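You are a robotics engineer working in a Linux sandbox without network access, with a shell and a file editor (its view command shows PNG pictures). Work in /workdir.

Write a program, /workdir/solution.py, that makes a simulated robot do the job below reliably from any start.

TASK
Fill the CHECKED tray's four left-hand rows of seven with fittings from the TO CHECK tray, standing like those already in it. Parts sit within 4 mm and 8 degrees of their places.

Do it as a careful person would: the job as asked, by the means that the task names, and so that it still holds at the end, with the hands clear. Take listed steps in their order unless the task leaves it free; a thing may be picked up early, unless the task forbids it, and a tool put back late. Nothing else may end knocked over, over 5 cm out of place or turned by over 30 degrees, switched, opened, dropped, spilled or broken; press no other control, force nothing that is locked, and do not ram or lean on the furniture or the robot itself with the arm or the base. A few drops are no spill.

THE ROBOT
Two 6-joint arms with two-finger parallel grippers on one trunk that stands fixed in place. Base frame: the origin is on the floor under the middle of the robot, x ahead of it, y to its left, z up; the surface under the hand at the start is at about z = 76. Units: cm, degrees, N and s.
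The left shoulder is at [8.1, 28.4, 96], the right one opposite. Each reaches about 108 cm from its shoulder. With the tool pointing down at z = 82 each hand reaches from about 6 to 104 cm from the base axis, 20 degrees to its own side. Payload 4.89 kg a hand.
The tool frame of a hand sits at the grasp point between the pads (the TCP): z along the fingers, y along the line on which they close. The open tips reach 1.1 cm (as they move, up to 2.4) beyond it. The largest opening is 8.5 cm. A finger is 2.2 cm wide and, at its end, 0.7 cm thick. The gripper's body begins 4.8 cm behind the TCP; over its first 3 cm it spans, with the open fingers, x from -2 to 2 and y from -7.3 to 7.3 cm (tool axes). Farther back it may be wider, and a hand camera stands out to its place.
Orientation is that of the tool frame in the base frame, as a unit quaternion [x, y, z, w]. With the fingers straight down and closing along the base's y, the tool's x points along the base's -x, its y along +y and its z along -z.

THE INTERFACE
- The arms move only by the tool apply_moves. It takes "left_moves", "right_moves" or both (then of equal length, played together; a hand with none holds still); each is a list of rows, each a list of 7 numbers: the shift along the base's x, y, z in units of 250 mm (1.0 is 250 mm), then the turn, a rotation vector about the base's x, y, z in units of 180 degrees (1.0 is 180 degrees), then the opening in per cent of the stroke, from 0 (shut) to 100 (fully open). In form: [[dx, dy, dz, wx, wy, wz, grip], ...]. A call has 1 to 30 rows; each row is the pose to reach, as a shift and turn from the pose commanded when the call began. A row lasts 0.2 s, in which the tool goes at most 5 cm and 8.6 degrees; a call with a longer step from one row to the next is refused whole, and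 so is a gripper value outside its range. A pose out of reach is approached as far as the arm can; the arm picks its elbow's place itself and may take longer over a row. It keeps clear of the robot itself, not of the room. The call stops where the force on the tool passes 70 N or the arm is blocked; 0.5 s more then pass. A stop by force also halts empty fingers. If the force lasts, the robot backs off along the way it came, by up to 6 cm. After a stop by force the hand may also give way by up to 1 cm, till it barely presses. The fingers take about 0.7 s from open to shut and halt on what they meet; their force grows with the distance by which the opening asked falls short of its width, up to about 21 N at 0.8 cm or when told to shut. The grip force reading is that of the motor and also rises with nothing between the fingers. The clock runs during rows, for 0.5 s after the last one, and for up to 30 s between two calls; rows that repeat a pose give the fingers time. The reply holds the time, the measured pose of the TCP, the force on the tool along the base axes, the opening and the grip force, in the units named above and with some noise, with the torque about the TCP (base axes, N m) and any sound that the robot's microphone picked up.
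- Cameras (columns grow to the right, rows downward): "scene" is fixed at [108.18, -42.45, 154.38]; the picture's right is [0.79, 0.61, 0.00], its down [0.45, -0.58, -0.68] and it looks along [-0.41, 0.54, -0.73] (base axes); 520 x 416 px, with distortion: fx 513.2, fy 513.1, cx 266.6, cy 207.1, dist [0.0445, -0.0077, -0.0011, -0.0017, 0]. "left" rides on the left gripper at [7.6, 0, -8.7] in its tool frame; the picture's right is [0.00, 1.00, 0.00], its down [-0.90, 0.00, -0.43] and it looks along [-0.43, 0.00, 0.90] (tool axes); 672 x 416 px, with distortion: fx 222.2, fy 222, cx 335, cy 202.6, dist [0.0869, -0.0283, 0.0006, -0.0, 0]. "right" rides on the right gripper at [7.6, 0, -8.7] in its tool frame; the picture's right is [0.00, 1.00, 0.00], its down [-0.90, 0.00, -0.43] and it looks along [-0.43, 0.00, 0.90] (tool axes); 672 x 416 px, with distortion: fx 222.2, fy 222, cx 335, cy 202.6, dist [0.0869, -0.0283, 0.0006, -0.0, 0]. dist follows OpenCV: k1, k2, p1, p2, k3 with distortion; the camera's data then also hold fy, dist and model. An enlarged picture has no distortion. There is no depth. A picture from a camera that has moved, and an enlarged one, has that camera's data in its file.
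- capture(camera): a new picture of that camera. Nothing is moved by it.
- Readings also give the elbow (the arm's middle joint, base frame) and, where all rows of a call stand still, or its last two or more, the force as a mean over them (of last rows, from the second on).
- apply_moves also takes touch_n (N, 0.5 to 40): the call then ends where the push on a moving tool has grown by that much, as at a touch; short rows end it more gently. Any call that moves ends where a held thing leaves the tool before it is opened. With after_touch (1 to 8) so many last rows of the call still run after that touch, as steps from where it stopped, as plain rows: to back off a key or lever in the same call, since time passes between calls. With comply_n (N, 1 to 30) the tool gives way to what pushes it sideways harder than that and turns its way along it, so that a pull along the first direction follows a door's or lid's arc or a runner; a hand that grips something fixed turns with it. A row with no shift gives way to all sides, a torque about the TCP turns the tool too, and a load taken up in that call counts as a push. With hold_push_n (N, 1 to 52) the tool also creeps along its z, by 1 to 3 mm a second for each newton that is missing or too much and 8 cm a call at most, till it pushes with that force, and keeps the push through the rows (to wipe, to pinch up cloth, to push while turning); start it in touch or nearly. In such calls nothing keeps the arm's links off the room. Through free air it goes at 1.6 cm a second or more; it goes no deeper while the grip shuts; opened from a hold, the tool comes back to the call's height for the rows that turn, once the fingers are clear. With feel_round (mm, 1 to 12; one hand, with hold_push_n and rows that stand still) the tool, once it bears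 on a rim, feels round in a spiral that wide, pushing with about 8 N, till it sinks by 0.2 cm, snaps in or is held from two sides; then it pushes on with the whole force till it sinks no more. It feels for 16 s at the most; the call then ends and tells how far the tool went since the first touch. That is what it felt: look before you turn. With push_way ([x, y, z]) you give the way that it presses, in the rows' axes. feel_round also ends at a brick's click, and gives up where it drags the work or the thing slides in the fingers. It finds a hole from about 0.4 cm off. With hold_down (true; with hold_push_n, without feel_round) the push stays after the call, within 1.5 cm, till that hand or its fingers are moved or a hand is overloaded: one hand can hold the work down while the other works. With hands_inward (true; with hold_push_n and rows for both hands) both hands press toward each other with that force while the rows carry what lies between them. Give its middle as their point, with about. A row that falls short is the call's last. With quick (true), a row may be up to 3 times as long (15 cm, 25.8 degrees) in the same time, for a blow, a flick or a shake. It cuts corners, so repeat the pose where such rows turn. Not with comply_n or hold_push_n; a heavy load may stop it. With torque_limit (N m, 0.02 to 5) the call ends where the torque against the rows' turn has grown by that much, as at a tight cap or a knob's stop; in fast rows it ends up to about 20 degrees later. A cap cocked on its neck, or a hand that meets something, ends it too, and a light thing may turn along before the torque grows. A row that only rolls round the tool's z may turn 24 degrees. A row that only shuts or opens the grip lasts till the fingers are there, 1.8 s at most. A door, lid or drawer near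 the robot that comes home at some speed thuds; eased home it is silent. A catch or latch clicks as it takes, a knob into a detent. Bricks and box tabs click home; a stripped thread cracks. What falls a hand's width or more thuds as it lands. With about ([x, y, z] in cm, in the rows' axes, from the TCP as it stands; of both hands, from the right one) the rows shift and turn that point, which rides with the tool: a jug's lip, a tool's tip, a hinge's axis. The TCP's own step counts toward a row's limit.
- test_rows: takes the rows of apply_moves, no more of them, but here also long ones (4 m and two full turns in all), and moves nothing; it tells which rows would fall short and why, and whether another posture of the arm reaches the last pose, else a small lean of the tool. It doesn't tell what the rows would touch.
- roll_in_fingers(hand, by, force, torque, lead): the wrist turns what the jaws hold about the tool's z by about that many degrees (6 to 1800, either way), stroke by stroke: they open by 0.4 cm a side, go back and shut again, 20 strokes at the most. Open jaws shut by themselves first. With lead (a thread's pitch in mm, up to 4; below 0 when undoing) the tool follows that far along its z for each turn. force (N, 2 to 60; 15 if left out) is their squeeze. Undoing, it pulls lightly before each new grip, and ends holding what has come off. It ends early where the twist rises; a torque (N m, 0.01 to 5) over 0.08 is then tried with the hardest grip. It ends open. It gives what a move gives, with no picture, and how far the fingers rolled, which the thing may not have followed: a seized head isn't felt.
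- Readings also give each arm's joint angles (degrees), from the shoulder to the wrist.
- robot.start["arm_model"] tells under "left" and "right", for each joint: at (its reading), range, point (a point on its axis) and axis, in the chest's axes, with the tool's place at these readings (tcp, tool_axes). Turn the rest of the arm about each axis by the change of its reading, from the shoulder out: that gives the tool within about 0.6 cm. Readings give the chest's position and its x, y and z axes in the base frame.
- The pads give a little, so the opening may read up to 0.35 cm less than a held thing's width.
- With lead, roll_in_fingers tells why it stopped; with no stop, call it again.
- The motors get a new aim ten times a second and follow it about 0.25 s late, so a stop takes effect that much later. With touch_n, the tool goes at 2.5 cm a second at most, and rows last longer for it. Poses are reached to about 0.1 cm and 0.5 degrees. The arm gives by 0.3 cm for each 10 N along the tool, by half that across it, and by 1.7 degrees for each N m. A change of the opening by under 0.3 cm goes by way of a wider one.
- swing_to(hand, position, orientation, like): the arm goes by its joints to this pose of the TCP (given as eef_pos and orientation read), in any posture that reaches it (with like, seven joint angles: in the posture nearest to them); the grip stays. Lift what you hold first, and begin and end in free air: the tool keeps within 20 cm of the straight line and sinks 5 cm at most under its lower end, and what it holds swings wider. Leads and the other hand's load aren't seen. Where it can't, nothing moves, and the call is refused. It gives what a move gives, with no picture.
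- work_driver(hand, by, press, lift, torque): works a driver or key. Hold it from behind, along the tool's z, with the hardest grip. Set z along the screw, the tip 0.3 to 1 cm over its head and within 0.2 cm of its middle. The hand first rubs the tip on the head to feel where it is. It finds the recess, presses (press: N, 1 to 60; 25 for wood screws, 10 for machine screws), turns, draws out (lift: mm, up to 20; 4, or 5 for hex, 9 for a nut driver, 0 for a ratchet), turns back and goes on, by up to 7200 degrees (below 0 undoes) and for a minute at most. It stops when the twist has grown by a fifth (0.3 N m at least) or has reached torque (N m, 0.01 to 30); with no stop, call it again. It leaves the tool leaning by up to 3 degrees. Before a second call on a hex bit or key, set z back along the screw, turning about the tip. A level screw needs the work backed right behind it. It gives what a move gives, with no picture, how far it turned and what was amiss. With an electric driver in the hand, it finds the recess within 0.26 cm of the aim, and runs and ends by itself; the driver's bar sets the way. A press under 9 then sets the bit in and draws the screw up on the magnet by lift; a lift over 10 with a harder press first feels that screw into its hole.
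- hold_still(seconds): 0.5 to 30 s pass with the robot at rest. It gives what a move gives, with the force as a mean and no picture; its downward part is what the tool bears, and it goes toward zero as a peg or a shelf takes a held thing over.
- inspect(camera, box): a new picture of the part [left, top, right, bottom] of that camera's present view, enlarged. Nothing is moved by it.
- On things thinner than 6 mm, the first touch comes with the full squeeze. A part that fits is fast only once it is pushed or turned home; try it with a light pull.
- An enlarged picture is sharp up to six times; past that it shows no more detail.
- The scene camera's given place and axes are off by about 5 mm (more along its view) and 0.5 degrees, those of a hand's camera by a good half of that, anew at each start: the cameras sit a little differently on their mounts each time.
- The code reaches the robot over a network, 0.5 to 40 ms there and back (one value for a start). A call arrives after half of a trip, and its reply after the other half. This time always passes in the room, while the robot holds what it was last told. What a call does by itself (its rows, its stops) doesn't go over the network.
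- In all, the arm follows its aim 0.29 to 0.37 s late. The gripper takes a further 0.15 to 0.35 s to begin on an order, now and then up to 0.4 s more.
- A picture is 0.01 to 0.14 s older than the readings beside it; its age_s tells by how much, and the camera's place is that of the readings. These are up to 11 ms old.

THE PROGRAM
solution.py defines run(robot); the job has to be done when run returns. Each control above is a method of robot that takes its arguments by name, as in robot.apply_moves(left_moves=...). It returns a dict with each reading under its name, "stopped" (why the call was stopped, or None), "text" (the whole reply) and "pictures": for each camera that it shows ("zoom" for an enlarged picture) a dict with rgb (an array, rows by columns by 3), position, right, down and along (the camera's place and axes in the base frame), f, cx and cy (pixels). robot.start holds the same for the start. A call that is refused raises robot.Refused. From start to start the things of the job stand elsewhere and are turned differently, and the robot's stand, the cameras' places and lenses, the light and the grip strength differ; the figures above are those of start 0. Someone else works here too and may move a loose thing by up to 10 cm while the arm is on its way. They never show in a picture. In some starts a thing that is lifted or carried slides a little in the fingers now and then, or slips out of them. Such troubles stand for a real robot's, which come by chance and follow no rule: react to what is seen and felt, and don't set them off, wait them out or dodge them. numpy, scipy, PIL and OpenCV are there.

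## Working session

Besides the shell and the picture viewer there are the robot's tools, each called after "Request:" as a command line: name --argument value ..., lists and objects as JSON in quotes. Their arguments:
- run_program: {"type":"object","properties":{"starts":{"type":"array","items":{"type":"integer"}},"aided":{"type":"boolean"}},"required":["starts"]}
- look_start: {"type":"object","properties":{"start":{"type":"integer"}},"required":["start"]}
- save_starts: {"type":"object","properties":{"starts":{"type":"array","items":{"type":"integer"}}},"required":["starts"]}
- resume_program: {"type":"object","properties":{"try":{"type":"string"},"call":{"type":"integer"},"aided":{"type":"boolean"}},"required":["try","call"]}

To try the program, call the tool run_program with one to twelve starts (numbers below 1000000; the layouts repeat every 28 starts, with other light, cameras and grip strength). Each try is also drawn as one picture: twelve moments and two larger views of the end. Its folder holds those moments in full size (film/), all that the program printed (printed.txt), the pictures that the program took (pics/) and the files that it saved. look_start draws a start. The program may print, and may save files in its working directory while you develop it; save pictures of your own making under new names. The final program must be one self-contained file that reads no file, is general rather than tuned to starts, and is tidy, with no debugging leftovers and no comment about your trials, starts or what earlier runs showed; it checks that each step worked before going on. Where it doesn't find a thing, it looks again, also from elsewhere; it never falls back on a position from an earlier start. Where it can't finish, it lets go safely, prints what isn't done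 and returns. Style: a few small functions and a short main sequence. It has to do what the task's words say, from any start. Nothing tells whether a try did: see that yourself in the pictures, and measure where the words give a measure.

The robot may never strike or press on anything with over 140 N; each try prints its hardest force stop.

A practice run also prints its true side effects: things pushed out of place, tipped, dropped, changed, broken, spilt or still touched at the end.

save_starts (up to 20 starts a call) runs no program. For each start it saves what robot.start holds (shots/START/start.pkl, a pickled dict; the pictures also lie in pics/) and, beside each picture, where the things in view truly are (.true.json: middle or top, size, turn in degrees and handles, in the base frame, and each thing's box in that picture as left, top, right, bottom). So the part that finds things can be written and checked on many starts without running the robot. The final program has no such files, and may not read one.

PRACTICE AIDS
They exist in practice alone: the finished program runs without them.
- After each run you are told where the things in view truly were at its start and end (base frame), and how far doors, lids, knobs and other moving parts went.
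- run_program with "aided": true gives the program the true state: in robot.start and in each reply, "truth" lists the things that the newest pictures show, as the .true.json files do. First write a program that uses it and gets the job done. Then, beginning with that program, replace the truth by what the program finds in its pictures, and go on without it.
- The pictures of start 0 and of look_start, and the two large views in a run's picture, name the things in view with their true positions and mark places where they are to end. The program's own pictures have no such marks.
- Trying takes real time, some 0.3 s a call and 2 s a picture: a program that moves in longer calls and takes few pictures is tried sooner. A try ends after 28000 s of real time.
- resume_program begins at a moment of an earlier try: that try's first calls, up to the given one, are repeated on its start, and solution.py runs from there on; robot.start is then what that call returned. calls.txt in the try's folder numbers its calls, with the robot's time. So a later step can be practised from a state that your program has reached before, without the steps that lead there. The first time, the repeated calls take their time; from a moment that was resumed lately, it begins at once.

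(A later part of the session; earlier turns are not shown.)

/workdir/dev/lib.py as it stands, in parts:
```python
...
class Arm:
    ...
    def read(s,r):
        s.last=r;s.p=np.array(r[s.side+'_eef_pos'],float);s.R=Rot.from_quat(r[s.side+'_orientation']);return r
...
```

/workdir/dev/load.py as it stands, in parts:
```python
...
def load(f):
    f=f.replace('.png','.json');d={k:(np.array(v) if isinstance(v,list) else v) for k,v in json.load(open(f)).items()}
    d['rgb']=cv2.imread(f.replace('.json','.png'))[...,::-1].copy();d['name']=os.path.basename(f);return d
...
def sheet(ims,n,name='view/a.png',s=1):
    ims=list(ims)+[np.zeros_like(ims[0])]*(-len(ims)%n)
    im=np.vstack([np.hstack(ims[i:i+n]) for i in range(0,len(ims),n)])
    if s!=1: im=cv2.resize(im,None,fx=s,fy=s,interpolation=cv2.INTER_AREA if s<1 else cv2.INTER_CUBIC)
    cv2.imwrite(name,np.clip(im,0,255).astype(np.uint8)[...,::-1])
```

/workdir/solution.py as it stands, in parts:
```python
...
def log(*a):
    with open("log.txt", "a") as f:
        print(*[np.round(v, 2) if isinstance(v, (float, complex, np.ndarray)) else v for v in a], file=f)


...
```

```bash
cd /workdir && cat solution.py && ls dev runs | head -100
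```

```text
"""Fill the CHECKED tray's four left-hand rows with fittings from the TO CHECK tray.

Places on the bench are complex numbers x + iy (base frame, cm).
"""
import cv2
import numpy as np
from scipy.ndimage import map_coordinates
from scipy.optimize import least_squares
from scipy.sparse.csgraph import connected_components
from scipy.spatial.transform import Rotation

PITCH, PER_ROW, ROWS_TO_FILL = 3.68, 7, 4
BENCH_Z = 76.0
TOP_Z = BENCH_Z + 7.2       # top of a fitting that stands in a tray
STANDING = 3.8              # of a fitting, above the tray's plate
SPIGOT = 1.2                # of a fitting, down in its pocket
NIPPLE = 1.6                # width of the end that is gripped
LEAN = 35.0                 # the tool leans outward, for reach and a view straight down
GRIP_AHEAD, GRIP_BELOW = 1.07, 1.15   # a held fitting's top, from the TCP
CARRY = 6.3                 # lift that clears the other fittings and the tray's rail
REACH = 103.0               # from the arm's base axis, with that lean
NARROW, WIDE = 30, 100      # openings, per cent
CLOSE_UP = [168, 80, 504, 288]
RES = 0.1                   # cm per pixel of a plan view


class Trouble(Exception):
    """A step did not work."""


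def log(*a):
    with open("log.txt", "a") as f:
        print(*[np.round(v, 2) if isinstance(v, (float, complex, np.ndarray)) else v for v in a], file=f)


# ---------------------------------------------------------------- seeing

def xyz(spot, z):
    spot = np.asarray(spot)
    return np.stack(np.broadcast_arrays(spot.real, spot.imag, z), -1)


def flat(point):
    return point[..., 0] + 1j * point[..., 1]


def project(pic, points):
    """Pixel coordinates of points in the base frame."""
    d = (points - pic["position"]) @ pic["axes"]
    x, y = np.moveaxis(d[..., :2] / np.maximum(d[..., 2:], 1e-3), -1, 0)
    k1, k2, p1, p2, k3 = pic.get("dist", np.zeros(5))
    r2 = np.minimum(x * x + y * y, 3.0)
    s = 1 + r2 * (k1 + r2 * (k2 + r2 * k3))
    u = x * s + 2 * p1 * x * y + p2 * (r2 + 2 * x * x)
    v = y * s + 2 * p2 * x * y + p1 * (r2 + 2 * y * y)
    return pic["f"] * u + pic["cx"], pic.get("fy", pic["f"]) * v + pic["cy"]


def mounted(pic, mount=np.zeros(6)):
    """The picture with its camera's pose corrected by the mount's shift and turn."""
    axes = np.array([pic["right"], pic["down"], pic["along"]]).T
    return dict(pic, position=pic["position"] + axes @ mount[:3],
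                axes=axes @ Rotation.from_rotvec(mount[3:]).as_matrix())


def plan_view(pic, z, centre, half, res=RES):
    """The picture as seen straight down on the level z, where it is valid, and its places."""
    n = np.arange(-half, half + res / 2, res)
    spots = centre + n[:, None] + 1j * n
    u, v = np.float32(project(pic, xyz(spots, z)))
    height, width = pic["rgb"].shape[:2]
    valid = (u > 1) & (u < width - 2) & (v > 1) & (v < height - 2)
    return np.float32(cv2.remap(pic["rgb"], u, v, cv2.INTER_CUBIC)), valid, spots


def steep_view(pic, z, margin):
    """Plan view of what the camera sees within 40 degrees of straight down."""
    foot, half = flat(pic["position"]), 0.85 * (pic["position"][2] - z)
    view, valid, spots = plan_view(pic, z, foot, half + margin)
    size = 2 * int(margin / RES) + 1
    valid = cv2.erode(np.uint8(valid), np.ones((size, size), np.uint8)) > 0
    return view, valid & (abs(spots - foot) < half), spots


def ring_kernel(inner, outer, res=RES):
    n = np.arange(-int(outer / res) - 1, int(outer / res) + 2) * res
    offsets = n[:, None] + 1j * n
    r = abs(offsets)
    ring = np.clip((outer - r) / res + 0.5, 0, 1) * np.clip((r - inner) / res + 0.5, 0, 1)
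    return ring / ring.sum(), offsets


def peaks(score, spots, least):
    """Places of the score's local maxima, finer than a pixel."""
    res = abs(spots[1, 0] - spots[0, 0])
    size = 21
    top = (score == cv2.dilate(score, np.ones((size, size), np.uint8))) & (score > least)
    i, j = np.array(np.nonzero(top[1:-1, 1:-1])) + 1

    def shift(before, after):
        return 0.5 * (before - after) / np.minimum(before + after - 2 * score[i, j], -1e-6)

    return spots[i, j] + res * (shift(score[i - 1, j], score[i + 1, j])
                                + 1j * shift(score[i, j - 1], score[i, j + 1]))


def colours_round(pic, spots, z, radius):
    """Sixteen colours on a circle round each spot."""
    circle = spots[:, None] + radius * np.exp(2j * np.pi * np.arange(16) / 16)
    u, v = project(pic, xyz(circle, z))
    return np.stack([map_coordinates(np.float32(pic["rgb"][..., c]), [v, u], order=1)
                     for c in range(3)], -1)


def warmth(rgb):
    return (rgb[..., 0] - rgb[..., 2]) / (rgb[..., 0] + 10)


def roundness(view, inner, outer, res=RES):
    """How well the edges between two radii run round each pixel (1 at best)."""
    grey = cv2.GaussianBlur(view.mean(-1), (0, 0), 0.7)
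    slope = cv2.Sobel(grey, -1, 1, 0) * 1j + cv2.Sobel(grey, -1, 0, 1)
    field = slope ** 2 / (abs(slope) ** 2 + 20 ** 2)
    ring, offsets = ring_kernel(inner, outer, res)
    kernel = ring * np.exp(2j * np.angle(offsets))
    return (cv2.filter2D(np.float32(field.real), -1, kernel.real)
            + cv2.filter2D(np.float32(field.imag), -1, kernel.imag))


def find_circle(pic, guess, rings, within, res):
    """Centre and score of the level circle, with edges in these rings, near the guess."""
    view, _, spots = plan_view(pic, guess[2], flat(guess), within + rings[-1][1] + 0.2, res)
    score = np.mean([roundness(view, *ring, res) for ring in rings], 0)
    best = score[abs(spots - flat(guess)) < within].max()
    return nearest(peaks(score, spots, best - 1e-6), flat(guess), np.inf), best


def find_bores(pic, z):
    """Upright fittings: a dark bore within a closed, bright ring of brass."""
    view, valid, spots = steep_view(pic, z, 0.7)
    grey = view[..., :2].mean(-1)
    face, _ = ring_kernel(-1, 0.64)
    shape = ring_kernel(0.41, 0.64)[0] - face
    variance = cv2.filter2D(grey ** 2, -1, face) - cv2.filter2D(grey, -1, face) ** 2
    score = 1.2 * cv2.filter2D(grey, -1, shape) / np.sqrt(np.maximum(variance, 0) + 4)
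    found = peaks(score * valid, spots, 0.62)
    rim, bore = colours_round(pic, found, z, 0.54), colours_round(pic, found, z, 0.25)
    light = rim[..., :2].mean(-1)
    closed = (light.min(1) - bore[..., :2].mean((1, 2))) / (np.median(light, 1) + 5)
    return found[(closed > 0.15) & (warmth(rim.mean(1) + bore.mean(1)) > 0.06)]


def find_pockets(pic, z):
    """Empty pockets: a round rim with no brass in it."""
    view, valid, spots = steep_view(pic, z, 1.2)
    found = peaks(roundness(view, 0.85, 1.15) * valid, spots, 0.4)
    found = found[warmth(colours_round(pic, found, z, 0.5).mean(1)) < 0.12]
    rims = [find_circle(pic, xyz(spot, z), [(1.06, 1.19)], 0.4, 0.05) for spot in found]
    return np.array([spot for spot, score in rims if spot is not None and score > 0.35], complex)


def merged(spots):
    """One mean place for each group of spots that nearly coincide."""
    spots = np.asarray(spots, complex)
    count, group = connected_components(abs(spots[:, None] - spots) < 1.0)
    return np.array([spots[group == g].mean() for g in range(count)], complex)


def nearest(spots, spot, within):
    if len(spots) and abs(spots - spot).min() < within:
        return spots[abs(spots - spot).argmin()]
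    return None


class Tray:
    """A grid of pockets. A node is (row, counted from the left; place, from the robot)."""

    def __init__(self, marks, is_bore):
        steps = (marks[:, None] - marks).ravel()
        steps = steps[abs(abs(steps) - PITCH) < 0.35]
        self.step = PITCH * np.exp(0.25j * np.angle((steps ** 4).sum()))
        self.origin = marks[np.sum(abs(abs(marks[:, None] - marks) - PITCH) < 0.2, 1).argmax()]
        for _ in range(3):
            index, error = self.index(marks)
            good = abs(error) < 0.6
            k, spots = index[good], marks[good]
            self.step = PITCH * np.exp(1j * np.angle(np.vdot(k - k.mean(), spots)))
            self.origin = np.mean(spots - k * self.step)
        index, is_bore = index[good], is_bore[good]
        first = max(np.unique(index.real), key=lambda i: np.sum(
            (index.real >= i) & (index.real < i + PER_ROW)))
        rows, counts = np.unique(index.imag, return_counts=True)
        self.origin += self.step * (first + 1j * rows[counts >= min(3, counts.max())].max())
        self.full, self.empty = self.nodes(marks[good][is_bore]), self.nodes(marks[good][~is_bore])
        self.empty -= self.full

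    def index(self, spots):
        index = np.round((spots - self.origin) / self.step)
        return index, spots - self.origin - index * self.step

    def nodes(self, spots):
        index, error = self.index(spots)
        return {(int(-k.imag), int(k.real)) for k in index[abs(error) < 0.5]
                if 0 <= k.real < PER_ROW and k.imag <= 0}

    def spot(self, node):
        return self.origin + self.step * (node[1] - 1j * node[0])

    def centre(self):
        return np.mean([self.spot(node) for node in self.full])


def find_trays(bores, pockets):
    """The trays that these marks make up, the one with the most fittings first."""
    marks = np.r_[bores, pockets]
    is_bore = np.arange(len(marks)) < len(bores)
    count, group = connected_components(abs(abs(marks[:, None] - marks) - PITCH) < 0.35)
    trays = [Tray(marks[group == g], is_bore[group == g]) for g in range(count)
             if np.sum(is_bore[group == g]) >= 4]
    return sorted((t for t in trays if t.full), key=lambda t: -len(t.full))


# ---------------------------------------------------------------- moving

class Hand:
    """One arm with its gripper and camera. Every move starts from the measured pose."""

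    def __init__(self, robot, side):
        self.robot, self.side = robot, side
        self.sign = 1 if side == "left" else -1
        self.base = complex(*robot.start["arm_model"][side]["point"][0][:2])
        self.grip, self.mount, self.top = WIDE, np.zeros(6), TOP_Z
        self.read(robot.start)
        camera = mounted(robot.start["pictures"][side])
        self.camera_at = self.turn.inv().apply(camera["position"] - self.at)

    def read(self, reply):
        self.reply = reply
        self.at = np.array(reply[self.side + "_eef_pos"])
        self.turn = Rotation.from_quat(reply[self.side + "_orientation"])
        self.width = reply[self.side + "_gripper_width"]
        self.force = np.array(reply[self.side + "_force"])

    def heading(self, spot):
        """The way the tool leans: outward, and off the line that the wrist cannot roll to."""
        return np.angle(spot - self.base, deg=True) - 10 * self.sign

    def turned(self, spot, lean=LEAN, roll=180):
        """The tool leaning toward a spot; a roll of 180 puts the camera on top."""
        angles = [self.heading(spot), 180 - lean, -self.sign * roll]
        return Rotation.from_euler("ZYZ", angles, degrees=True)

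    def over(self, spot, lift):
        """The pose for gripping a fitting that stands on the spot, raised by lift."""
        ahead = np.exp(1j * np.radians(self.heading(spot)))
        return xyz(spot - GRIP_AHEAD * ahead, self.top + GRIP_BELOW + lift), self.turned(spot)

    def move(self, *poses, grip=None, step=4.0, rest=1, **options):
        """Go through the poses in straight lines; true unless the call was stopped."""
        self.grip = self.grip if grip is None else grip
        rows, at, turn = [], self.at, self.turn
        for goal, goal_turn in poses or [(at, turn)]:
            swing = (goal_turn * turn.inv()).as_rotvec()
            count = int(max(np.linalg.norm(goal - at) / step, np.linalg.norm(swing) / 0.14)) + 1
            for part in np.arange(1, count + 1) / count:
                total = Rotation.from_rotvec(part * swing) * turn * self.turn.inv()
                rows.append([*(at + part * (goal - at) - self.at) / 25,
                             *total.as_rotvec() / np.pi, self.grip])
            at, turn = goal, goal_turn
        rows = np.array(rows + rows[-1:] * rest).tolist()
        self.read(self.robot.apply_moves(**{self.side + "_moves": rows}, **options))
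        if self.reply["stopped"] and "changed by as much" not in self.reply["stopped"]:
            log("STOP", self.reply["stopped"], len(rows), self.reply["clock"], self.at, self.width)
        if "out of reach" in self.reply["text"]:
            log("SHORT", [l for l in self.reply["text"].split("\n") if "reach" in l])
            return False
        return not self.reply["stopped"]

    def go(self, *poses, **options):
        if not self.move(*poses, **options):
            raise Trouble("the arm did not get where it was sent")

    def raised(self, z):
        return np.array([*self.at[:2], z]), self.turn

    def centre_on(self, pose, within):
        for _ in range(5):
            if abs(flat(pose[0] - self.at)) < within and abs(pose[0][2] - self.at[2]) < 0.12:
                return
            self.go(pose)

    def look(self, box=None):
        if box is None:
            pic = self.robot.capture(camera=self.side)["pictures"][self.side]
        else:
            pic = self.robot.inspect(camera=self.side, box=box)["pictures"]["zoom"]
        return mounted(pic, self.mount)

    def view(self, spot, height, short=6.0, lean=LEAN, roll=180):
        """A picture from that high over the fittings, and that short of the spot."""
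        away = min(abs(spot - self.base) - short, 74 + 0.6 * lean)
        foot = self.base + away * (spot - self.base) / abs(spot - self.base)
        turn = self.turned(foot, lean, roll)
        self.go((xyz(foot, self.top + height) - turn.apply(self.camera_at), turn), rest=2)
        return self.look()

    def marks(self, pic):
        return find_bores(pic, self.top), find_pockets(pic, self.top - STANDING)

    def park(self):
        """Up and back to the arm's own side of the bench."""
        self.go(self.raised(max(self.at[2], TOP_Z + 14)))
        self.go((xyz(self.base + 48 + 6j * self.sign, TOP_Z + 24), self.turn))


def calibrate(hand, spot):
    """Find how the camera sits on its mount, from views that must agree on the fittings."""
    hand.mount = np.zeros(6)
    views = [(24, 12, 5, 10), (22, 8, 12, 70), (24, 6, 20, 130), (26, 10, LEAN, 180), (18, 2, LEAN, 180)]
    pics = [hand.view(spot, *view) for view in views]
    seen = [find_bores(pic, hand.top) for pic in pics]
    rays = [(xyz(s, hand.top) - pic["position"]) @ pic["axes"] for s, pic in zip(seen, pics)]
    spots = np.concatenate(seen)
    _, group = connected_components(abs(spots[:, None] - spots) < 1.2)
    size = np.bincount(group)

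    def misfit(guess):
        hits = []
        for pic, ray in zip(pics, rays):
            camera = mounted(pic, guess[:6])
            way = ray @ camera["axes"].T
            reach = (TOP_Z + guess[6] - camera["position"][2]) / way[:, 2]
            hits.append(flat(camera["position"]) + reach * flat(way))
        hits = np.concatenate(hits)
        means = (np.bincount(group, hits.real) + 1j * np.bincount(group, hits.imag)) / size
        error = (hits - means[group]) / 0.03
        return np.r_[error.real, error.imag, guess / [0.3, 0.3, 0.3, 0.006, 0.006, 0.006, 0.2]]

    fit = least_squares(misfit, np.zeros(7), loss="cauchy")
    hand.mount, hand.top = fit.x[:6], TOP_Z + fit.x[6]
    log("calib", hand.side, [len(s) for s in seen], fit.x[:3], np.degrees(fit.x[3:6]), hand.top, float(np.median(abs(fit.fun))))


# ---------------------------------------------------------------- the job

WANTED = {(row, place) for row in range(ROWS_TO_FILL) for place in range(PER_ROW)}


def survey(hand, hints):
    """Look down on both trays; gives the TO CHECK tray and the emptier, CHECKED one."""
    hand.go(hand.raised(max(hand.at[2], TOP_Z + 12)))
    sweep = [x + 1j * y for x in (70, 88) for y in (5, 25, -15)]
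    queue, visited, bores, pockets = list(hints) + sweep, [], [], []
    while queue and len(visited) < 10:
        visited.append(queue.pop(0))
        new_bores, new_pockets = hand.marks(hand.view(visited[-1], 26))
        bores, pockets = np.r_[bores, new_bores], np.r_[pockets, new_pockets]
        trays = find_trays(merged(bores), merged(pockets))
        log("survey", visited[-1], [(len(t.full), len(t.empty)) for t in trays])
        wishes = [tray.centre() for tray in trays[:2]]
        if len(trays) == 1:
            wishes.append(trays[0].centre() - 28j)
        if len(trays) > 1:
            unseen = {n for n in WANTED - trays[1].full - trays[1].empty if n[0] < 2}
            wishes += [trays[1].spot(node) for node in sorted(unseen)]
        wishes = [w for w in wishes if nearest(np.array(visited), w, 6) is None]
        if len(trays) > 1 and not wishes and not unseen:
            return trays[:2]
        queue = wishes[:1] + queue
    raise Trouble("the two trays were not found")


def stand_off(hand, spot):
    """The pose at carrying height from which the spot shows just ahead of the fingers."""
    at, turn = hand.over(spot, CARRY)
    return at - xyz(4.0 * np.exp(1j * np.radians(hand.heading(spot))), 0), turn


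def check(tray, bores, pockets):
    index, error = tray.index(bores)
    inside = np.array([(int(-k.imag), int(k.real)) in tray.full for k in index], bool)
    good = inside & (abs(error) < 0.5)
    log("  check", len(bores), int(inside.sum()), int(good.sum()), error[good].mean(), tray.nodes(bores) & tray.empty, tray.nodes(pockets) & tray.full)
    return error[good].mean()


def pick(hand, tray, node):
    hand.go(stand_off(hand, tray.spot(node)), grip=NARROW, rest=2)
    bores, pockets = hand.marks(hand.look(CLOSE_UP))
    check(tray, bores, pockets)
    spot = nearest(bores, tray.spot(node), 0.5)
    if spot is None:
        raise Trouble("the fitting is not where it was")
    hand.go(hand.over(spot, CARRY - 2), hand.over(spot, 2.2))
    hand.centre_on(hand.over(spot, 2.2), 0.25)
    hand.go(hand.over(spot, 0), step=0.5, touch_n=5)
    hand.centre_on(hand.over(spot, 0), 0.1)
    hand.go(grip=0, rest=0)
    log("  grip", hand.reply["clock"], hand.width, hand.reply[hand.side + "_grasp_force"], hand.at - hand.over(spot, 0)[0], hand.force)
    if abs(hand.width - NIPPLE) > 0.25:
        raise Trouble("missed")
    held = hand.turn.inv().apply(xyz(spot, hand.top) - hand.at)
    held[1] = 0
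    tray.full.discard(node)
    tray.empty.add(node)
    hand.go(hand.raised(hand.at[2] + 1.6), hand.raised(hand.at[2] + CARRY), step=1.6, rest=0)
    return held


def held_top(hand, pic, held):
    guess = hand.at + hand.turn.apply(held)
    top, score = find_circle(pic, guess, [(0.38, 0.45), (0.62, 0.7)], 1.0, 0.025)
    if hand.width < 1:
        top = None
    if top is None or score < 0.4:
        log("  held lost", hand.width, hand.reply["clock"])
        raise Trouble("lost")
    foot, score2 = find_circle(pic, xyz(top, guess[2] - 5), [(0.37, 0.45)], 0.2, 0.03)
    way = np.exp(1j * np.radians(hand.heading(flat(guess))))
    log("  held", hand.width, (top - flat(guess)) / way, float(score), None if foot is None else (foot - top) / way, float(score2))
    return hand.turn.inv().apply(xyz(top, guess[2]) - hand.at)


def place(hand, tray, node, held):
    hand.go(stand_off(hand, tray.spot(node)), rest=2)
    pic = hand.look(CLOSE_UP)
    bores, pockets = hand.marks(pic)
    shift = check(tray, bores, pockets)
    held = held_top(hand, pic, held)
    spot = nearest(pockets, tray.spot(node), 0.5)
    if spot is None:
        log("  NO POCKET")
        spot = tray.spot(node) + shift
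    log("  pocket", spot, spot - tray.spot(node) - shift)
    turn = hand.turned(spot)

    def pose(offset, lift):
        return xyz(spot + offset, hand.top + lift) - turn.apply(held), turn

    hand.go(pose(0, CARRY), pose(0, SPIGOT + 1.5))
    for offset in [0, 0, *(0.18 * np.exp(1j * np.pi / 3 * np.arange(6))), *(0.36 * np.exp(1j * np.pi / 5 * np.arange(10)))]:
        hand.centre_on(pose(offset, SPIGOT + 0.3), 0.06)
        e0 = flat(hand.at + hand.turn.apply(held)) - spot
        hand.move(pose(offset, -0.3), step=0.3, rest=0, touch_n=4)
        top = hand.at + hand.turn.apply(held)
        log("  in", e0, flat(top) - spot, top[2] - hand.top, hand.force, bool(hand.reply["stopped"]))
        if top[2] - hand.top < 0.3:
            break
    else:
        raise Trouble("would not go in")
    hand.go(grip=NARROW, rest=0)
    hand.go(hand.raised(hand.at[2] + 2.5), hand.raised(hand.at[2] + CARRY), step=1.6, rest=0)
    tray.full.add(node)
    tray.empty.discard(node)


def farthest(hand, source, target):
    holes = WANTED - target.full
    fittings = sorted(abs(source.spot(node) - hand.base) for node in source.full)
    return max(fittings[:len(holes)] + [abs(target.spot(node) - hand.base) for node in holes])


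def run(robot):
    left, right = Hand(robot, "left"), Hand(robot, "right")
    pics = [mounted(robot.start["pictures"][side]) for side in ("left", "right")]
    bores = np.concatenate([find_bores(pic, TOP_Z) for pic in pics])
    hint = np.median(bores.real) + 1j * np.median(bores.imag) if len(bores) else 75 + 20j
    log("hint", len(bores), hint)
    try:
        right.park()
        calibrate(left, hint)
        source, target = survey(left, [hint])
        hand = min((left, right), key=lambda h: farthest(h, source, target))
        if hand is right:
            left.park()
            calibrate(right, target.centre())
            source, target = survey(right, [target.centre(), source.centre()])
        log("trays", hand.side, source.origin, np.angle(source.step, deg=True), target.origin, np.angle(target.step, deg=True), len(source.full), len(target.full))
        for hole in sorted(WANTED - target.full, key=lambda n: (n[0], -n[1])):
            node = min(source.full, key=lambda n: abs(source.spot(n) - hand.base) if hand is right else -n[0] + 0.1 * n[1])
            count = len(source.full)
            log("cycle", node, hole, hand.reply["clock"])
            try:
                place(hand, target, hole, pick(hand, source, node))
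            except Trouble as t:
                log("TROUBLE", t, hand.reply["clock"], hand.at, hand.width, [l for l in hand.reply["text"].split("\n") if "sound" in l or "hear" in l])
                if hand.width > 1.2 and hand.grip == 0:
                    raise
                where = flat(hand.at)
                hand.move(hand.raised(hand.at[2] + 6), grip=WIDE)
                hand.view(where, 22, 5)
                import pickle
                pickle.dump(hand.look(CLOSE_UP), open("drop%d.pkl" % hand.reply["clock"], "wb"))
                if len(source.full) == count:
                    source, target = survey(hand, [target.centre(), source.centre()])
        hand.go(grip=WIDE)
        source, target = survey(hand, [target.centre(), source.centre()])
        log("end", len(source.full), len(target.full), WANTED - target.full)
        hand.park()
    except Trouble as trouble:
        print("not done:", trouble)
        log("not done:", trouble)
        for h in (left, right):
            h.move(h.raised(max(h.at[2], TOP_Z + 12)))
            h.look()
dev:
layouts.json
lib.py
load.py
mont.py
sum.py
t1.py
t2.py
t3.py
t4.py
vis.py

runs:
002_start1
004_start0
005_start0
006_start0
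007_start0
008_start0
009_start0
010_start0
010_start1
010_start18
010_start20
010_start21
010_start9
011_start10
011_start11
011_start18
011_start2
011_start20
011_start3
011_start4
011_start5
011_start6
011_start7
011_start8
011_start9
```

```bash
cd /workdir && cat dev/load.py dev/sum.py && ls runs/011_start3 runs/011_start3/pics | head -50 && cat runs/011_start2/log.txt | tail -60
```

```text
import json,glob,cv2,numpy as np,os
def load(f):
    f=f.replace('.png','.json');d={k:(np.array(v) if isinstance(v,list) else v) for k,v in json.load(open(f)).items()}
    d['rgb']=cv2.imread(f.replace('.json','.png'))[...,::-1].copy();d['name']=os.path.basename(f);return d
def pics(run,kind='zoom'):
    fs=[f for f in glob.glob(f'{run}/pics/*_{kind}.png')]
    return [load(f) for f in sorted(fs,key=lambda f:int(os.path.basename(f).split('_')[0]))]
def sheet(ims,n,name='view/a.png',s=1):
    ims=list(ims)+[np.zeros_like(ims[0])]*(-len(ims)%n)
    im=np.vstack([np.hstack(ims[i:i+n]) for i in range(0,len(ims),n)])
    if s!=1: im=cv2.resize(im,None,fx=s,fy=s,interpolation=cv2.INTER_AREA if s<1 else cv2.INTER_CUBIC)
    cv2.imwrite(name,np.clip(im,0,255).astype(np.uint8)[...,::-1])
import sys,glob,re
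for d in sorted(glob.glob(f'runs/{sys.argv[1]}_start*'),key=lambda d:int(d.split('start')[1])):
    L=open(d+'/log.txt').read().split('\n');print('==',d,'ins',sum(l.startswith('  in') for l in L),'cycles',sum(l.startswith('cycle') for l in L),[l[6:11] for l in L if l.startswith('trays')])
    c=0
    for l in L:
        if l.startswith('cycle'): c+=1
        if l.startswith('  grip'): g=l.split()[1]
        odd=False
        if l.startswith('  held') and 'lost' not in l:
            w=l.split();odd=abs(complex(w[2]).real)>.13 or float(w[3])<.85 or w[4]=='None' or abs(complex(w[4]).real)>.1 or abs(float(w[1])-1.58)>.08
        if l.startswith('  in'):
            w=l.split();odd=.12<abs(float(w[3]))<1.05 or float(w[3])>1.25
        if odd or re.match('STOP|TROUBLE|SHORT|not done|end|  NO',l): print('  c',c,'grip@',g if c else '',l[:170].replace('; the commanded pose is now the measured one',''))
runs/011_start3:
calls.txt
drop152.pkl
film
film.png
log.txt
pics
printed.txt
solution.py

runs/011_start3/pics:
000_left.json
000_left.png
000_right.json
000_right.png
000_scene.json
000_scene.png
005_left.json
005_left.png
007_left.json
007_left.png
010_left.json
010_left.png
012_left.json
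012_left.png
014_left.json
014_left.png
018_left.json
018_left.png
020_left.json
020_left.png
023_left.json
023_left.png
028_right.json
028_right.png
030_right.json
030_right.png
033_right.json
033_right.png
035_right.json
035_right.png
037_right.json
037_right.png
041_right.json
041_right.png
043_right.json
043_right.png
046_right.json
046_right.png
048_zoom.json
  grip 205.8 1.55 25.4 [ 0.02 -0.01  0.06] [-0.6  0.   1.7]
  check 16 16 16 -0.04j set() set()
  held 1.55 (0.07-0.13j) 0.94 (-0.01+0.07j) 0.87
  pocket (75.78-13.89j) (0.05+0.01j)
  in (0.01+0.05j) (0.07-0.03j) -0.01 [0.9 0.7 0.6] True
cycle (6, 2) (3, 3) 219.1
  check 18 18 18 (-0-0.01j) set() set()
  grip 227.5 1.59 24.0 [-0.04  0.02  0.05] [-0.6  0.5  0.9]
  check 18 18 18 (-0.01-0.05j) set() set()
  held 1.59 (0.04-0.12j) 0.96 (-0.01+0.05j) 0.89
  pocket (72.08-13.89j) (0.05+0.02j)
  in (0.03+0.03j) (0.03-0.05j) -0.0 [0.1 0.4 0.3] True
cycle (7, 3) (3, 2) 240.6
  check 15 14 14 (0.01-0.02j) set() set()
  grip 247.9 1.55 24.5 [ 0.06 -0.02  0.08] [-0.4  0.1  0.5]
  check 17 17 17 -0.05j set() set()
  held 1.55 (0.03-0.14j) 0.93 (0.02+0.14j) 0.85
  pocket (68.41-13.91j) (0.05-0j)
  in (0.03+0.03j) (0.01-0.02j) 1.14 [ 0.5 -0.9  0.1] True
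  in (0.01-0.01j) (0.01-0.03j) -0.01 [0.3 1.  0. ] True
cycle (4, 1) (3, 1) 265.1
  check 20 20 20 (0.02-0.02j) set() set()
  grip 272.9 1.63 24.9 [ 0.05 -0.07  0.05] [-0.1  0.8  0. ]
  check 14 14 14 -0.03j set() set()
  held 1.63 (0.06-0.16j) 0.94 (-0+0.21j) 0.82
  pocket (64.74-13.9j) (0.05-0.02j)
  in (-0.01-0.02j) (-0.02-0j) 1.14 [0.4 0.3 1.2] True
  in (-0.01-0.03j) (-0.04-0.1j) 1.14 [ 0.8 -0.2  0.4] True
  in (0.16+0.04j) (0.17+0j) 1.14 [ 0.1  0.2 -1. ] True
  in (0.03+0.17j) (0.09+0.2j) 1.14 [0.1 0.4 0.7] True
  in (-0.07+0.18j) (-0.07+0.21j) 1.12 [-1.7  0.  -0.5] True
  in (-0.16+0.02j) (-0.09+0.03j) 1.16 [1.2 0.1 0.4] True
  in (-0.13-0.2j) (-0.07-0.14j) 1.14 [-0.3  0.2 -1.1] True
  in (0.09-0.12j) (0.05-0.16j) 0.01 [ 0.3  0.  -0.3] True
cycle (5, 2) (3, 0) 306.5
  check 20 20 20 (0.02-0.01j) set() set()
  grip 314.1 1.59 24.6 [0.02 0.02 0.05] [ 0.5 -0.5 -1. ]
  check 11 11 11 (0.01-0.03j) set() set()
  held 1.59 (0.07-0.18j) 0.91 (-0+0.15j) 0.8
  pocket (61.09-13.88j) (0.08-0j)
  in (0.04+0.02j) (0.03+0.03j) 1.14 [-0.1 -0.9  0.3] True
  in (-0.02-0.04j) (0.02+0.07j) 1.15 [ 0.7 -0.3  0.1] True
  in (0.13-0.01j) (0.15-0j) 1.16 [0.1 0.4 0.3] True
  in (0.08+0.15j) (0.13+0.18j) 1.19 [ 0.3 -0.4  1. ] True
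  in (-0.04+0.15j) (-0.07+0.13j) 1.15 [-0.4  0.2  1. ] True
  in (-0.13+0.02j) (-0.08+0.03j) 1.15 [ 0.9 -0.5  0.4] True
  in (-0.1-0.2j) (-0.06-0.17j) 1.14 [0.  1.  0.5] True
  in (0.05-0.21j) (0.08-0.18j) 1.16 [-0.1  0.6  0.5] True
  in (0.37-0.05j) (0.38-0.07j) 1.2 [-0.1  0.7  0.4] True
  in (0.27+0.24j) (0.28+0.23j) 1.18 [0.4 0.2 1.5] True
  in (0.14+0.31j) (0.09+0.38j) 1.18 [ 0.3 -0.2 -0.7] True
  in (-0.12+0.33j) (-0.07+0.32j) 1.17 [-0.5 -0.3  1.7] True
  in (-0.3+0.2j) (-0.3+0.22j) 1.17 [ 1.4 -0.7  0.3] True
  in (-0.37+0.02j) (-0.36+0.05j) 1.11 [ 0.3 -0.1  0.8] True
  in (-0.3-0.23j) (-0.32-0.28j) 1.15 [ 0.5 -0.3  1.1] True
  in (-0.12-0.38j) (-0.06-0.29j) 1.12 [-0.6  0.2  0.3] True
  in (0.11-0.39j) (0.15-0.38j) 1.17 [ 0.3  1.2 -0.6] True
  in (0.26-0.2j) (0.28-0.14j) 1.12 [0.2 1.4 0.3] True
TROUBLE would not go in 377.1 [ 60.38 -14.55  85.54] 1.59 []
not done: would not go in
```

```bash
cd /workdir && cat > dev/drops.py <<'E'
import pickle,glob,sys
sys.path.insert(0,'dev')
from load import *
ims=[]
for f in sorted(glob.glob(f'runs/{sys.argv[1]}_start*/drop*.pkl')):
    p=pickle.load(open(f,'rb'));print(f,p['rgb'].shape,p['position'])
    ims.append(p['rgb'])
sheet(ims,2,'view/a.png',1)
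E
python3 dev/drops.py 011; python3 dev/sum.py 011 | head -80
```

```text
runs/011_start20/drop267.pkl (416, 672, 3) [ 62.40758324  29.96034274 105.28741822]
runs/011_start3/drop152.pkl (416, 672, 3) [ 70.1703296    5.54702017 105.6903137 ]
runs/011_start6/drop183.pkl (416, 672, 3) [ 54.31654425   6.99016493 105.37085345]
runs/011_start8/drop247.pkl (416, 672, 3) [ 76.63064551  24.8338271  105.90514951]
== runs/011_start2 ins 39 cycles 12 ['right']
  c 12 grip@ 314.1 TROUBLE would not go in 377.1 [ 60.38 -14.55  85.54] 1.59 []
  c 12 grip@ 314.1 not done: would not go in
== runs/011_start3 ins 14 cycles 12 ['right']
  c 5 grip@ 147.8 STOP stopped in row 1 (right hand): the held thing left the tool 9 150.0 [74.03  8.03 90.72] 0.0
  c 5 grip@ 147.8 TROUBLE the arm did not get where it was sent 150.0 [74.03  8.03 90.72] 0.0 []
  c 12 grip@ 304.7 end 44 27 {(2, 0)}
== runs/011_start4 ins 15 cycles 12 ['left ']
  c 12 grip@ 265.6 end 41 27 {(3, 0)}
== runs/011_start5 ins 21 cycles 12 ['right']
  c 1 grip@ 59.6   in (0.05-0.02j) (0.04-0.11j) 0.27 [-0.2  0.3  0. ] True
  c 12 grip@ 325.5 end 41 28 set()
== runs/011_start6 ins 12 cycles 12 ['right']
  c 7 grip@ 179.1 STOP stopped in row 1 (right hand): the held thing left the tool 12 181.2 [57.9  10.85 90.76] 0.0
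  c 7 grip@ 179.1 TROUBLE the arm did not get where it was sent 181.2 [57.9  10.85 90.76] 0.0 []
  c 12 grip@ 276.1 end 44 27 {(3, 5)}
== runs/011_start7 ins 18 cycles 12 ['right']
  c 12 grip@ 308.8 end 42 28 set()
== runs/011_start8 ins 11 cycles 12 ['left ']
  c 11 grip@ 243.0 STOP stopped in row 1 (left hand): the held thing left the tool 10 245.1 [81.64 23.42 90.76] 0.0
  c 11 grip@ 243.0 TROUBLE the arm did not get where it was sent 245.1 [81.64 23.42 90.76] 0.0 []
  c 12 grip@ 254.8 end 42 27 {(3, 1)}
== runs/011_start9 ins 23 cycles 6 ['left ']
  c 6 grip@ 144.3   in (0.02-0.02j) (0.02-0.06j) 0.35 [-0.3 -0.2  0.4] True
  c 6 grip@ 144.3   in (0.03+0.02j) (-0.03-0.04j) 0.34 [-0.2 -0.3  0.4] True
  c 6 grip@ 144.3   in (0.22-0.05j) (0.08+0.01j) 0.36 [-0.6  0.2  0.7] True
  c 6 grip@ 144.3   in (-0.01+0.21j) (-0.01+0.19j) 1.55 [-0.7 -0.2  0.8] True
  c 6 grip@ 144.3   in (-0.1+0.12j) (-0.11+0.11j) 1.53 [ 0.  -0.9  1. ] True
  c 6 grip@ 144.3   in (-0.19-0j) (-0.19-0j) 1.52 [0.4 0.2 1.1] True
  c 6 grip@ 144.3   in (-0.13-0.18j) (-0.13-0.15j) 1.51 [ 0.4 -1.1  0.3] True
  c 6 grip@ 144.3   in (0.11-0.17j) (0.06-0.09j) 0.38 [-0.4 -0.1  1. ] True
  c 6 grip@ 144.3   in (0.38-0.02j) (0.32-0.05j) 1.51 [ 0.8 -1.2  1.2] True
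  c 6 grip@ 144.3   in (0.25+0.2j) (0.24+0.17j) 1.53 [ 1.6 -0.1  0.9] True
  c 6 grip@ 144.3   in (0.09+0.3j) (0.08+0.32j) 1.53 [0.9 0.1 1.4] True
  c 6 grip@ 144.3   in (-0.13+0.35j) (-0.16+0.33j) 1.55 [0.5 0.3 1.7] True
  c 6 grip@ 144.3   in (-0.31+0.16j) (-0.28+0.12j) 1.52 [-0.1 -0.1  2.1] True
  c 6 grip@ 144.3   in (-0.37+0.01j) (-0.37+0.01j) 1.53 [ 0.8 -0.1  1.3] True
  c 6 grip@ 144.3   in (-0.28-0.26j) (-0.19-0.28j) 1.51 [-0.4 -0.2  0. ] True
  c 6 grip@ 144.3   in (-0.1-0.29j) (-0.1-0.29j) 1.49 [-0.3  0.   0.4] True
  c 6 grip@ 144.3   in (0.09-0.35j) (0.11-0.35j) 1.46 [1.  0.4 0.8] True
  c 6 grip@ 144.3   in (0.27-0.22j) (0.23-0.21j) 0.39 [0.9 0.  1.1] True
  c 6 grip@ 144.3 TROUBLE would not go in 227.1 [97.49  1.53 84.75] 1.55 []
  c 6 grip@ 144.3 not done: would not go in
== runs/011_start10 ins 15 cycles 12 ['right']
  c 12 grip@ 293.1 end 42 28 set()
== runs/011_start11 ins 13 cycles 12 ['right']
  c 6 grip@ 168.2   in (0.01+0.02j) 0.1j 0.25 [ 0.2 -0.3  0.4] True
  c 12 grip@ 316.9 end 44 28 set()
== runs/011_start18 ins 14 cycles 12 ['right']
  c 12 grip@ 308.0 end 42 28 set()
== runs/011_start20 ins 12 cycles 12 ['left ']
  c 8 grip@ 199.4   in (-0+0j) (-0.07+0.13j) 0.25 [ 0.9 -1.5  0.5] True
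  c 11 grip@ 262.2 STOP stopped in row 1 (left hand): the held thing left the tool 9 264.4 [67.41 28.49 90.62] 0.0
  c 11 grip@ 262.2 TROUBLE the arm did not get where it was sent 264.4 [67.41 28.49 90.62] 0.0 []
  c 12 grip@ 275.9 end 43 26 {(3, 1), (3, 0)}
```

View /workdir/view/a.png

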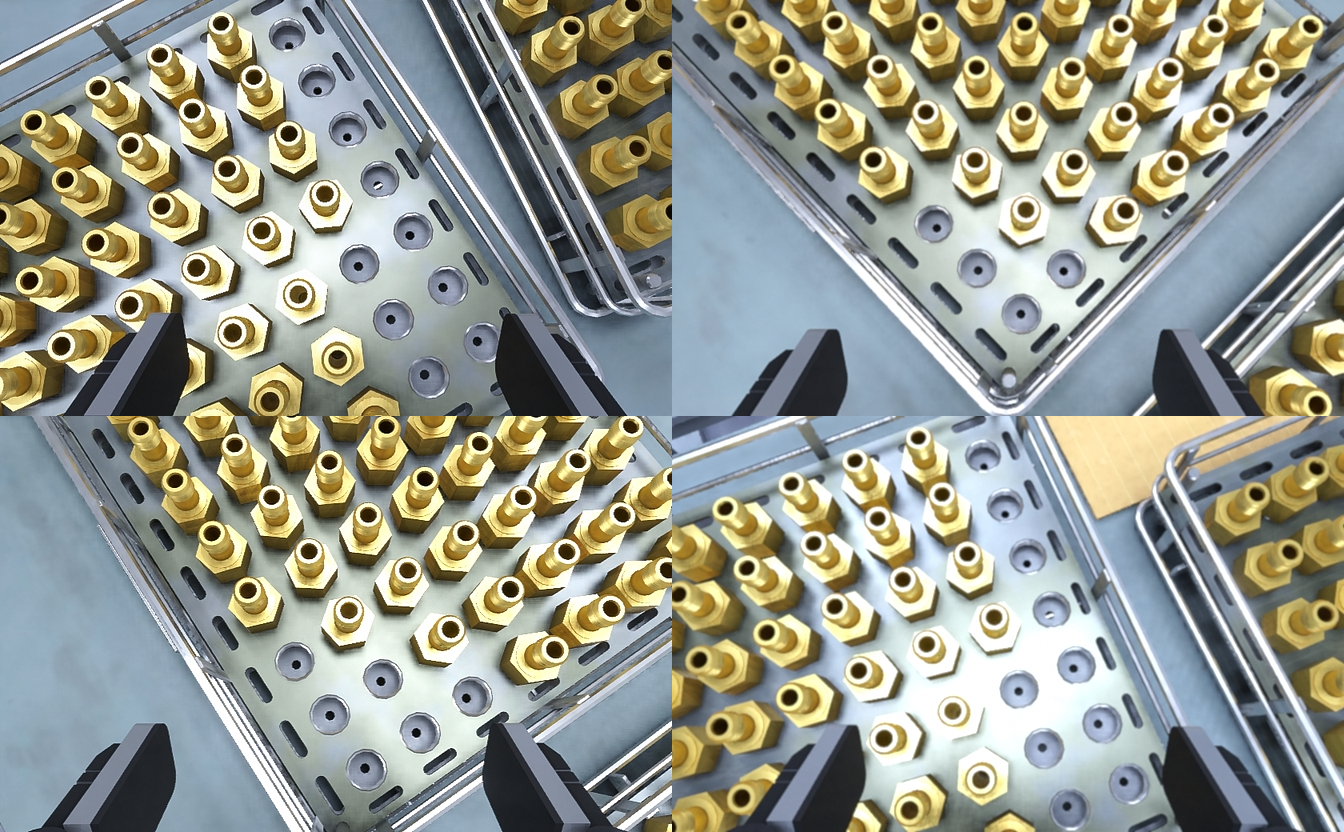

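```bash
cd /workdir && cat > dev/aim.py <<'E'
import sys,glob,re,numpy as np,cv2
pts=[]
for d in sorted(glob.glob('runs/011_start*')+glob.glob('runs/010_start*')):
    L=open(d+'/log.txt').read().split('\n')
    side=[l for l in L if l.startswith('trays')][0].split()[1]
    sign=1 if side=='left' else -1; base=6+42j*sign
    rows=[]
    for l in L:
        w=l.split()
        if l.startswith('  held') and 'lost' not in l:
            top=complex(w[2]); foot=None if w[4]=='None' else complex(w[4])
        if l.startswith('  pocket'):
            spot=complex(w[1]); dl=complex(w[2]); way=np.exp(1j*(np.angle(spot-base)-np.radians(10)*sign))
        if l.startswith('  in') and foot is not None:
            e0,e1,z=complex(w[1]),complex(w[2]),float(w[3])
            rows.append((e0/way,e1/way,foot,top,dl/way,z<.6))
    r=np.array(rows)
    print(d,side,len(r),'top',np.round(r[:,3].mean(),2),np.round(r[:,3].imag.std(),3),'foot-top',np.round(r[:,2].mean(),2),np.round(r[:,2].real.std(),3),np.round(r[:,2].imag.std(),3),'dl',np.round(r[:,4].mean(),2))
    pts+=rows
r=np.array(pts);ok=r[:,5].real>0
ims=[]
for name,v in (('top',r[:,0]),('foot',r[:,0]+r[:,2]),('foot+lattice',r[:,0]+r[:,2]+r[:,4])):
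    im=np.full((500,500,3),255,np.uint8)
    for rad in (.1,.2,.3): cv2.circle(im,(250,250),int(rad*600),(200,200,200))
    for p,o in zip(v,ok): cv2.circle(im,(int(250-p.imag*600),int(250-p.real*600)),3,(0,160,0) if o else (0,0,255),-1)
    cv2.putText(im,name,(5,20),0,.7,(0,0,0));ims.append(im)
cv2.imwrite('view/a.png',np.hstack(ims))
E
python3 dev/aim.py
```

```text
Traceback (most recent call last):
  File "/workdir/dev/aim.py", line 5, in <module>
    side=[l for l in L if l.startswith('trays')][0].split()[1]
         ~~~~~~~~~~~~~~~~~~~~~~~~~~~~~~~~~~~~~~~^^^
IndexError: list index out of range
```

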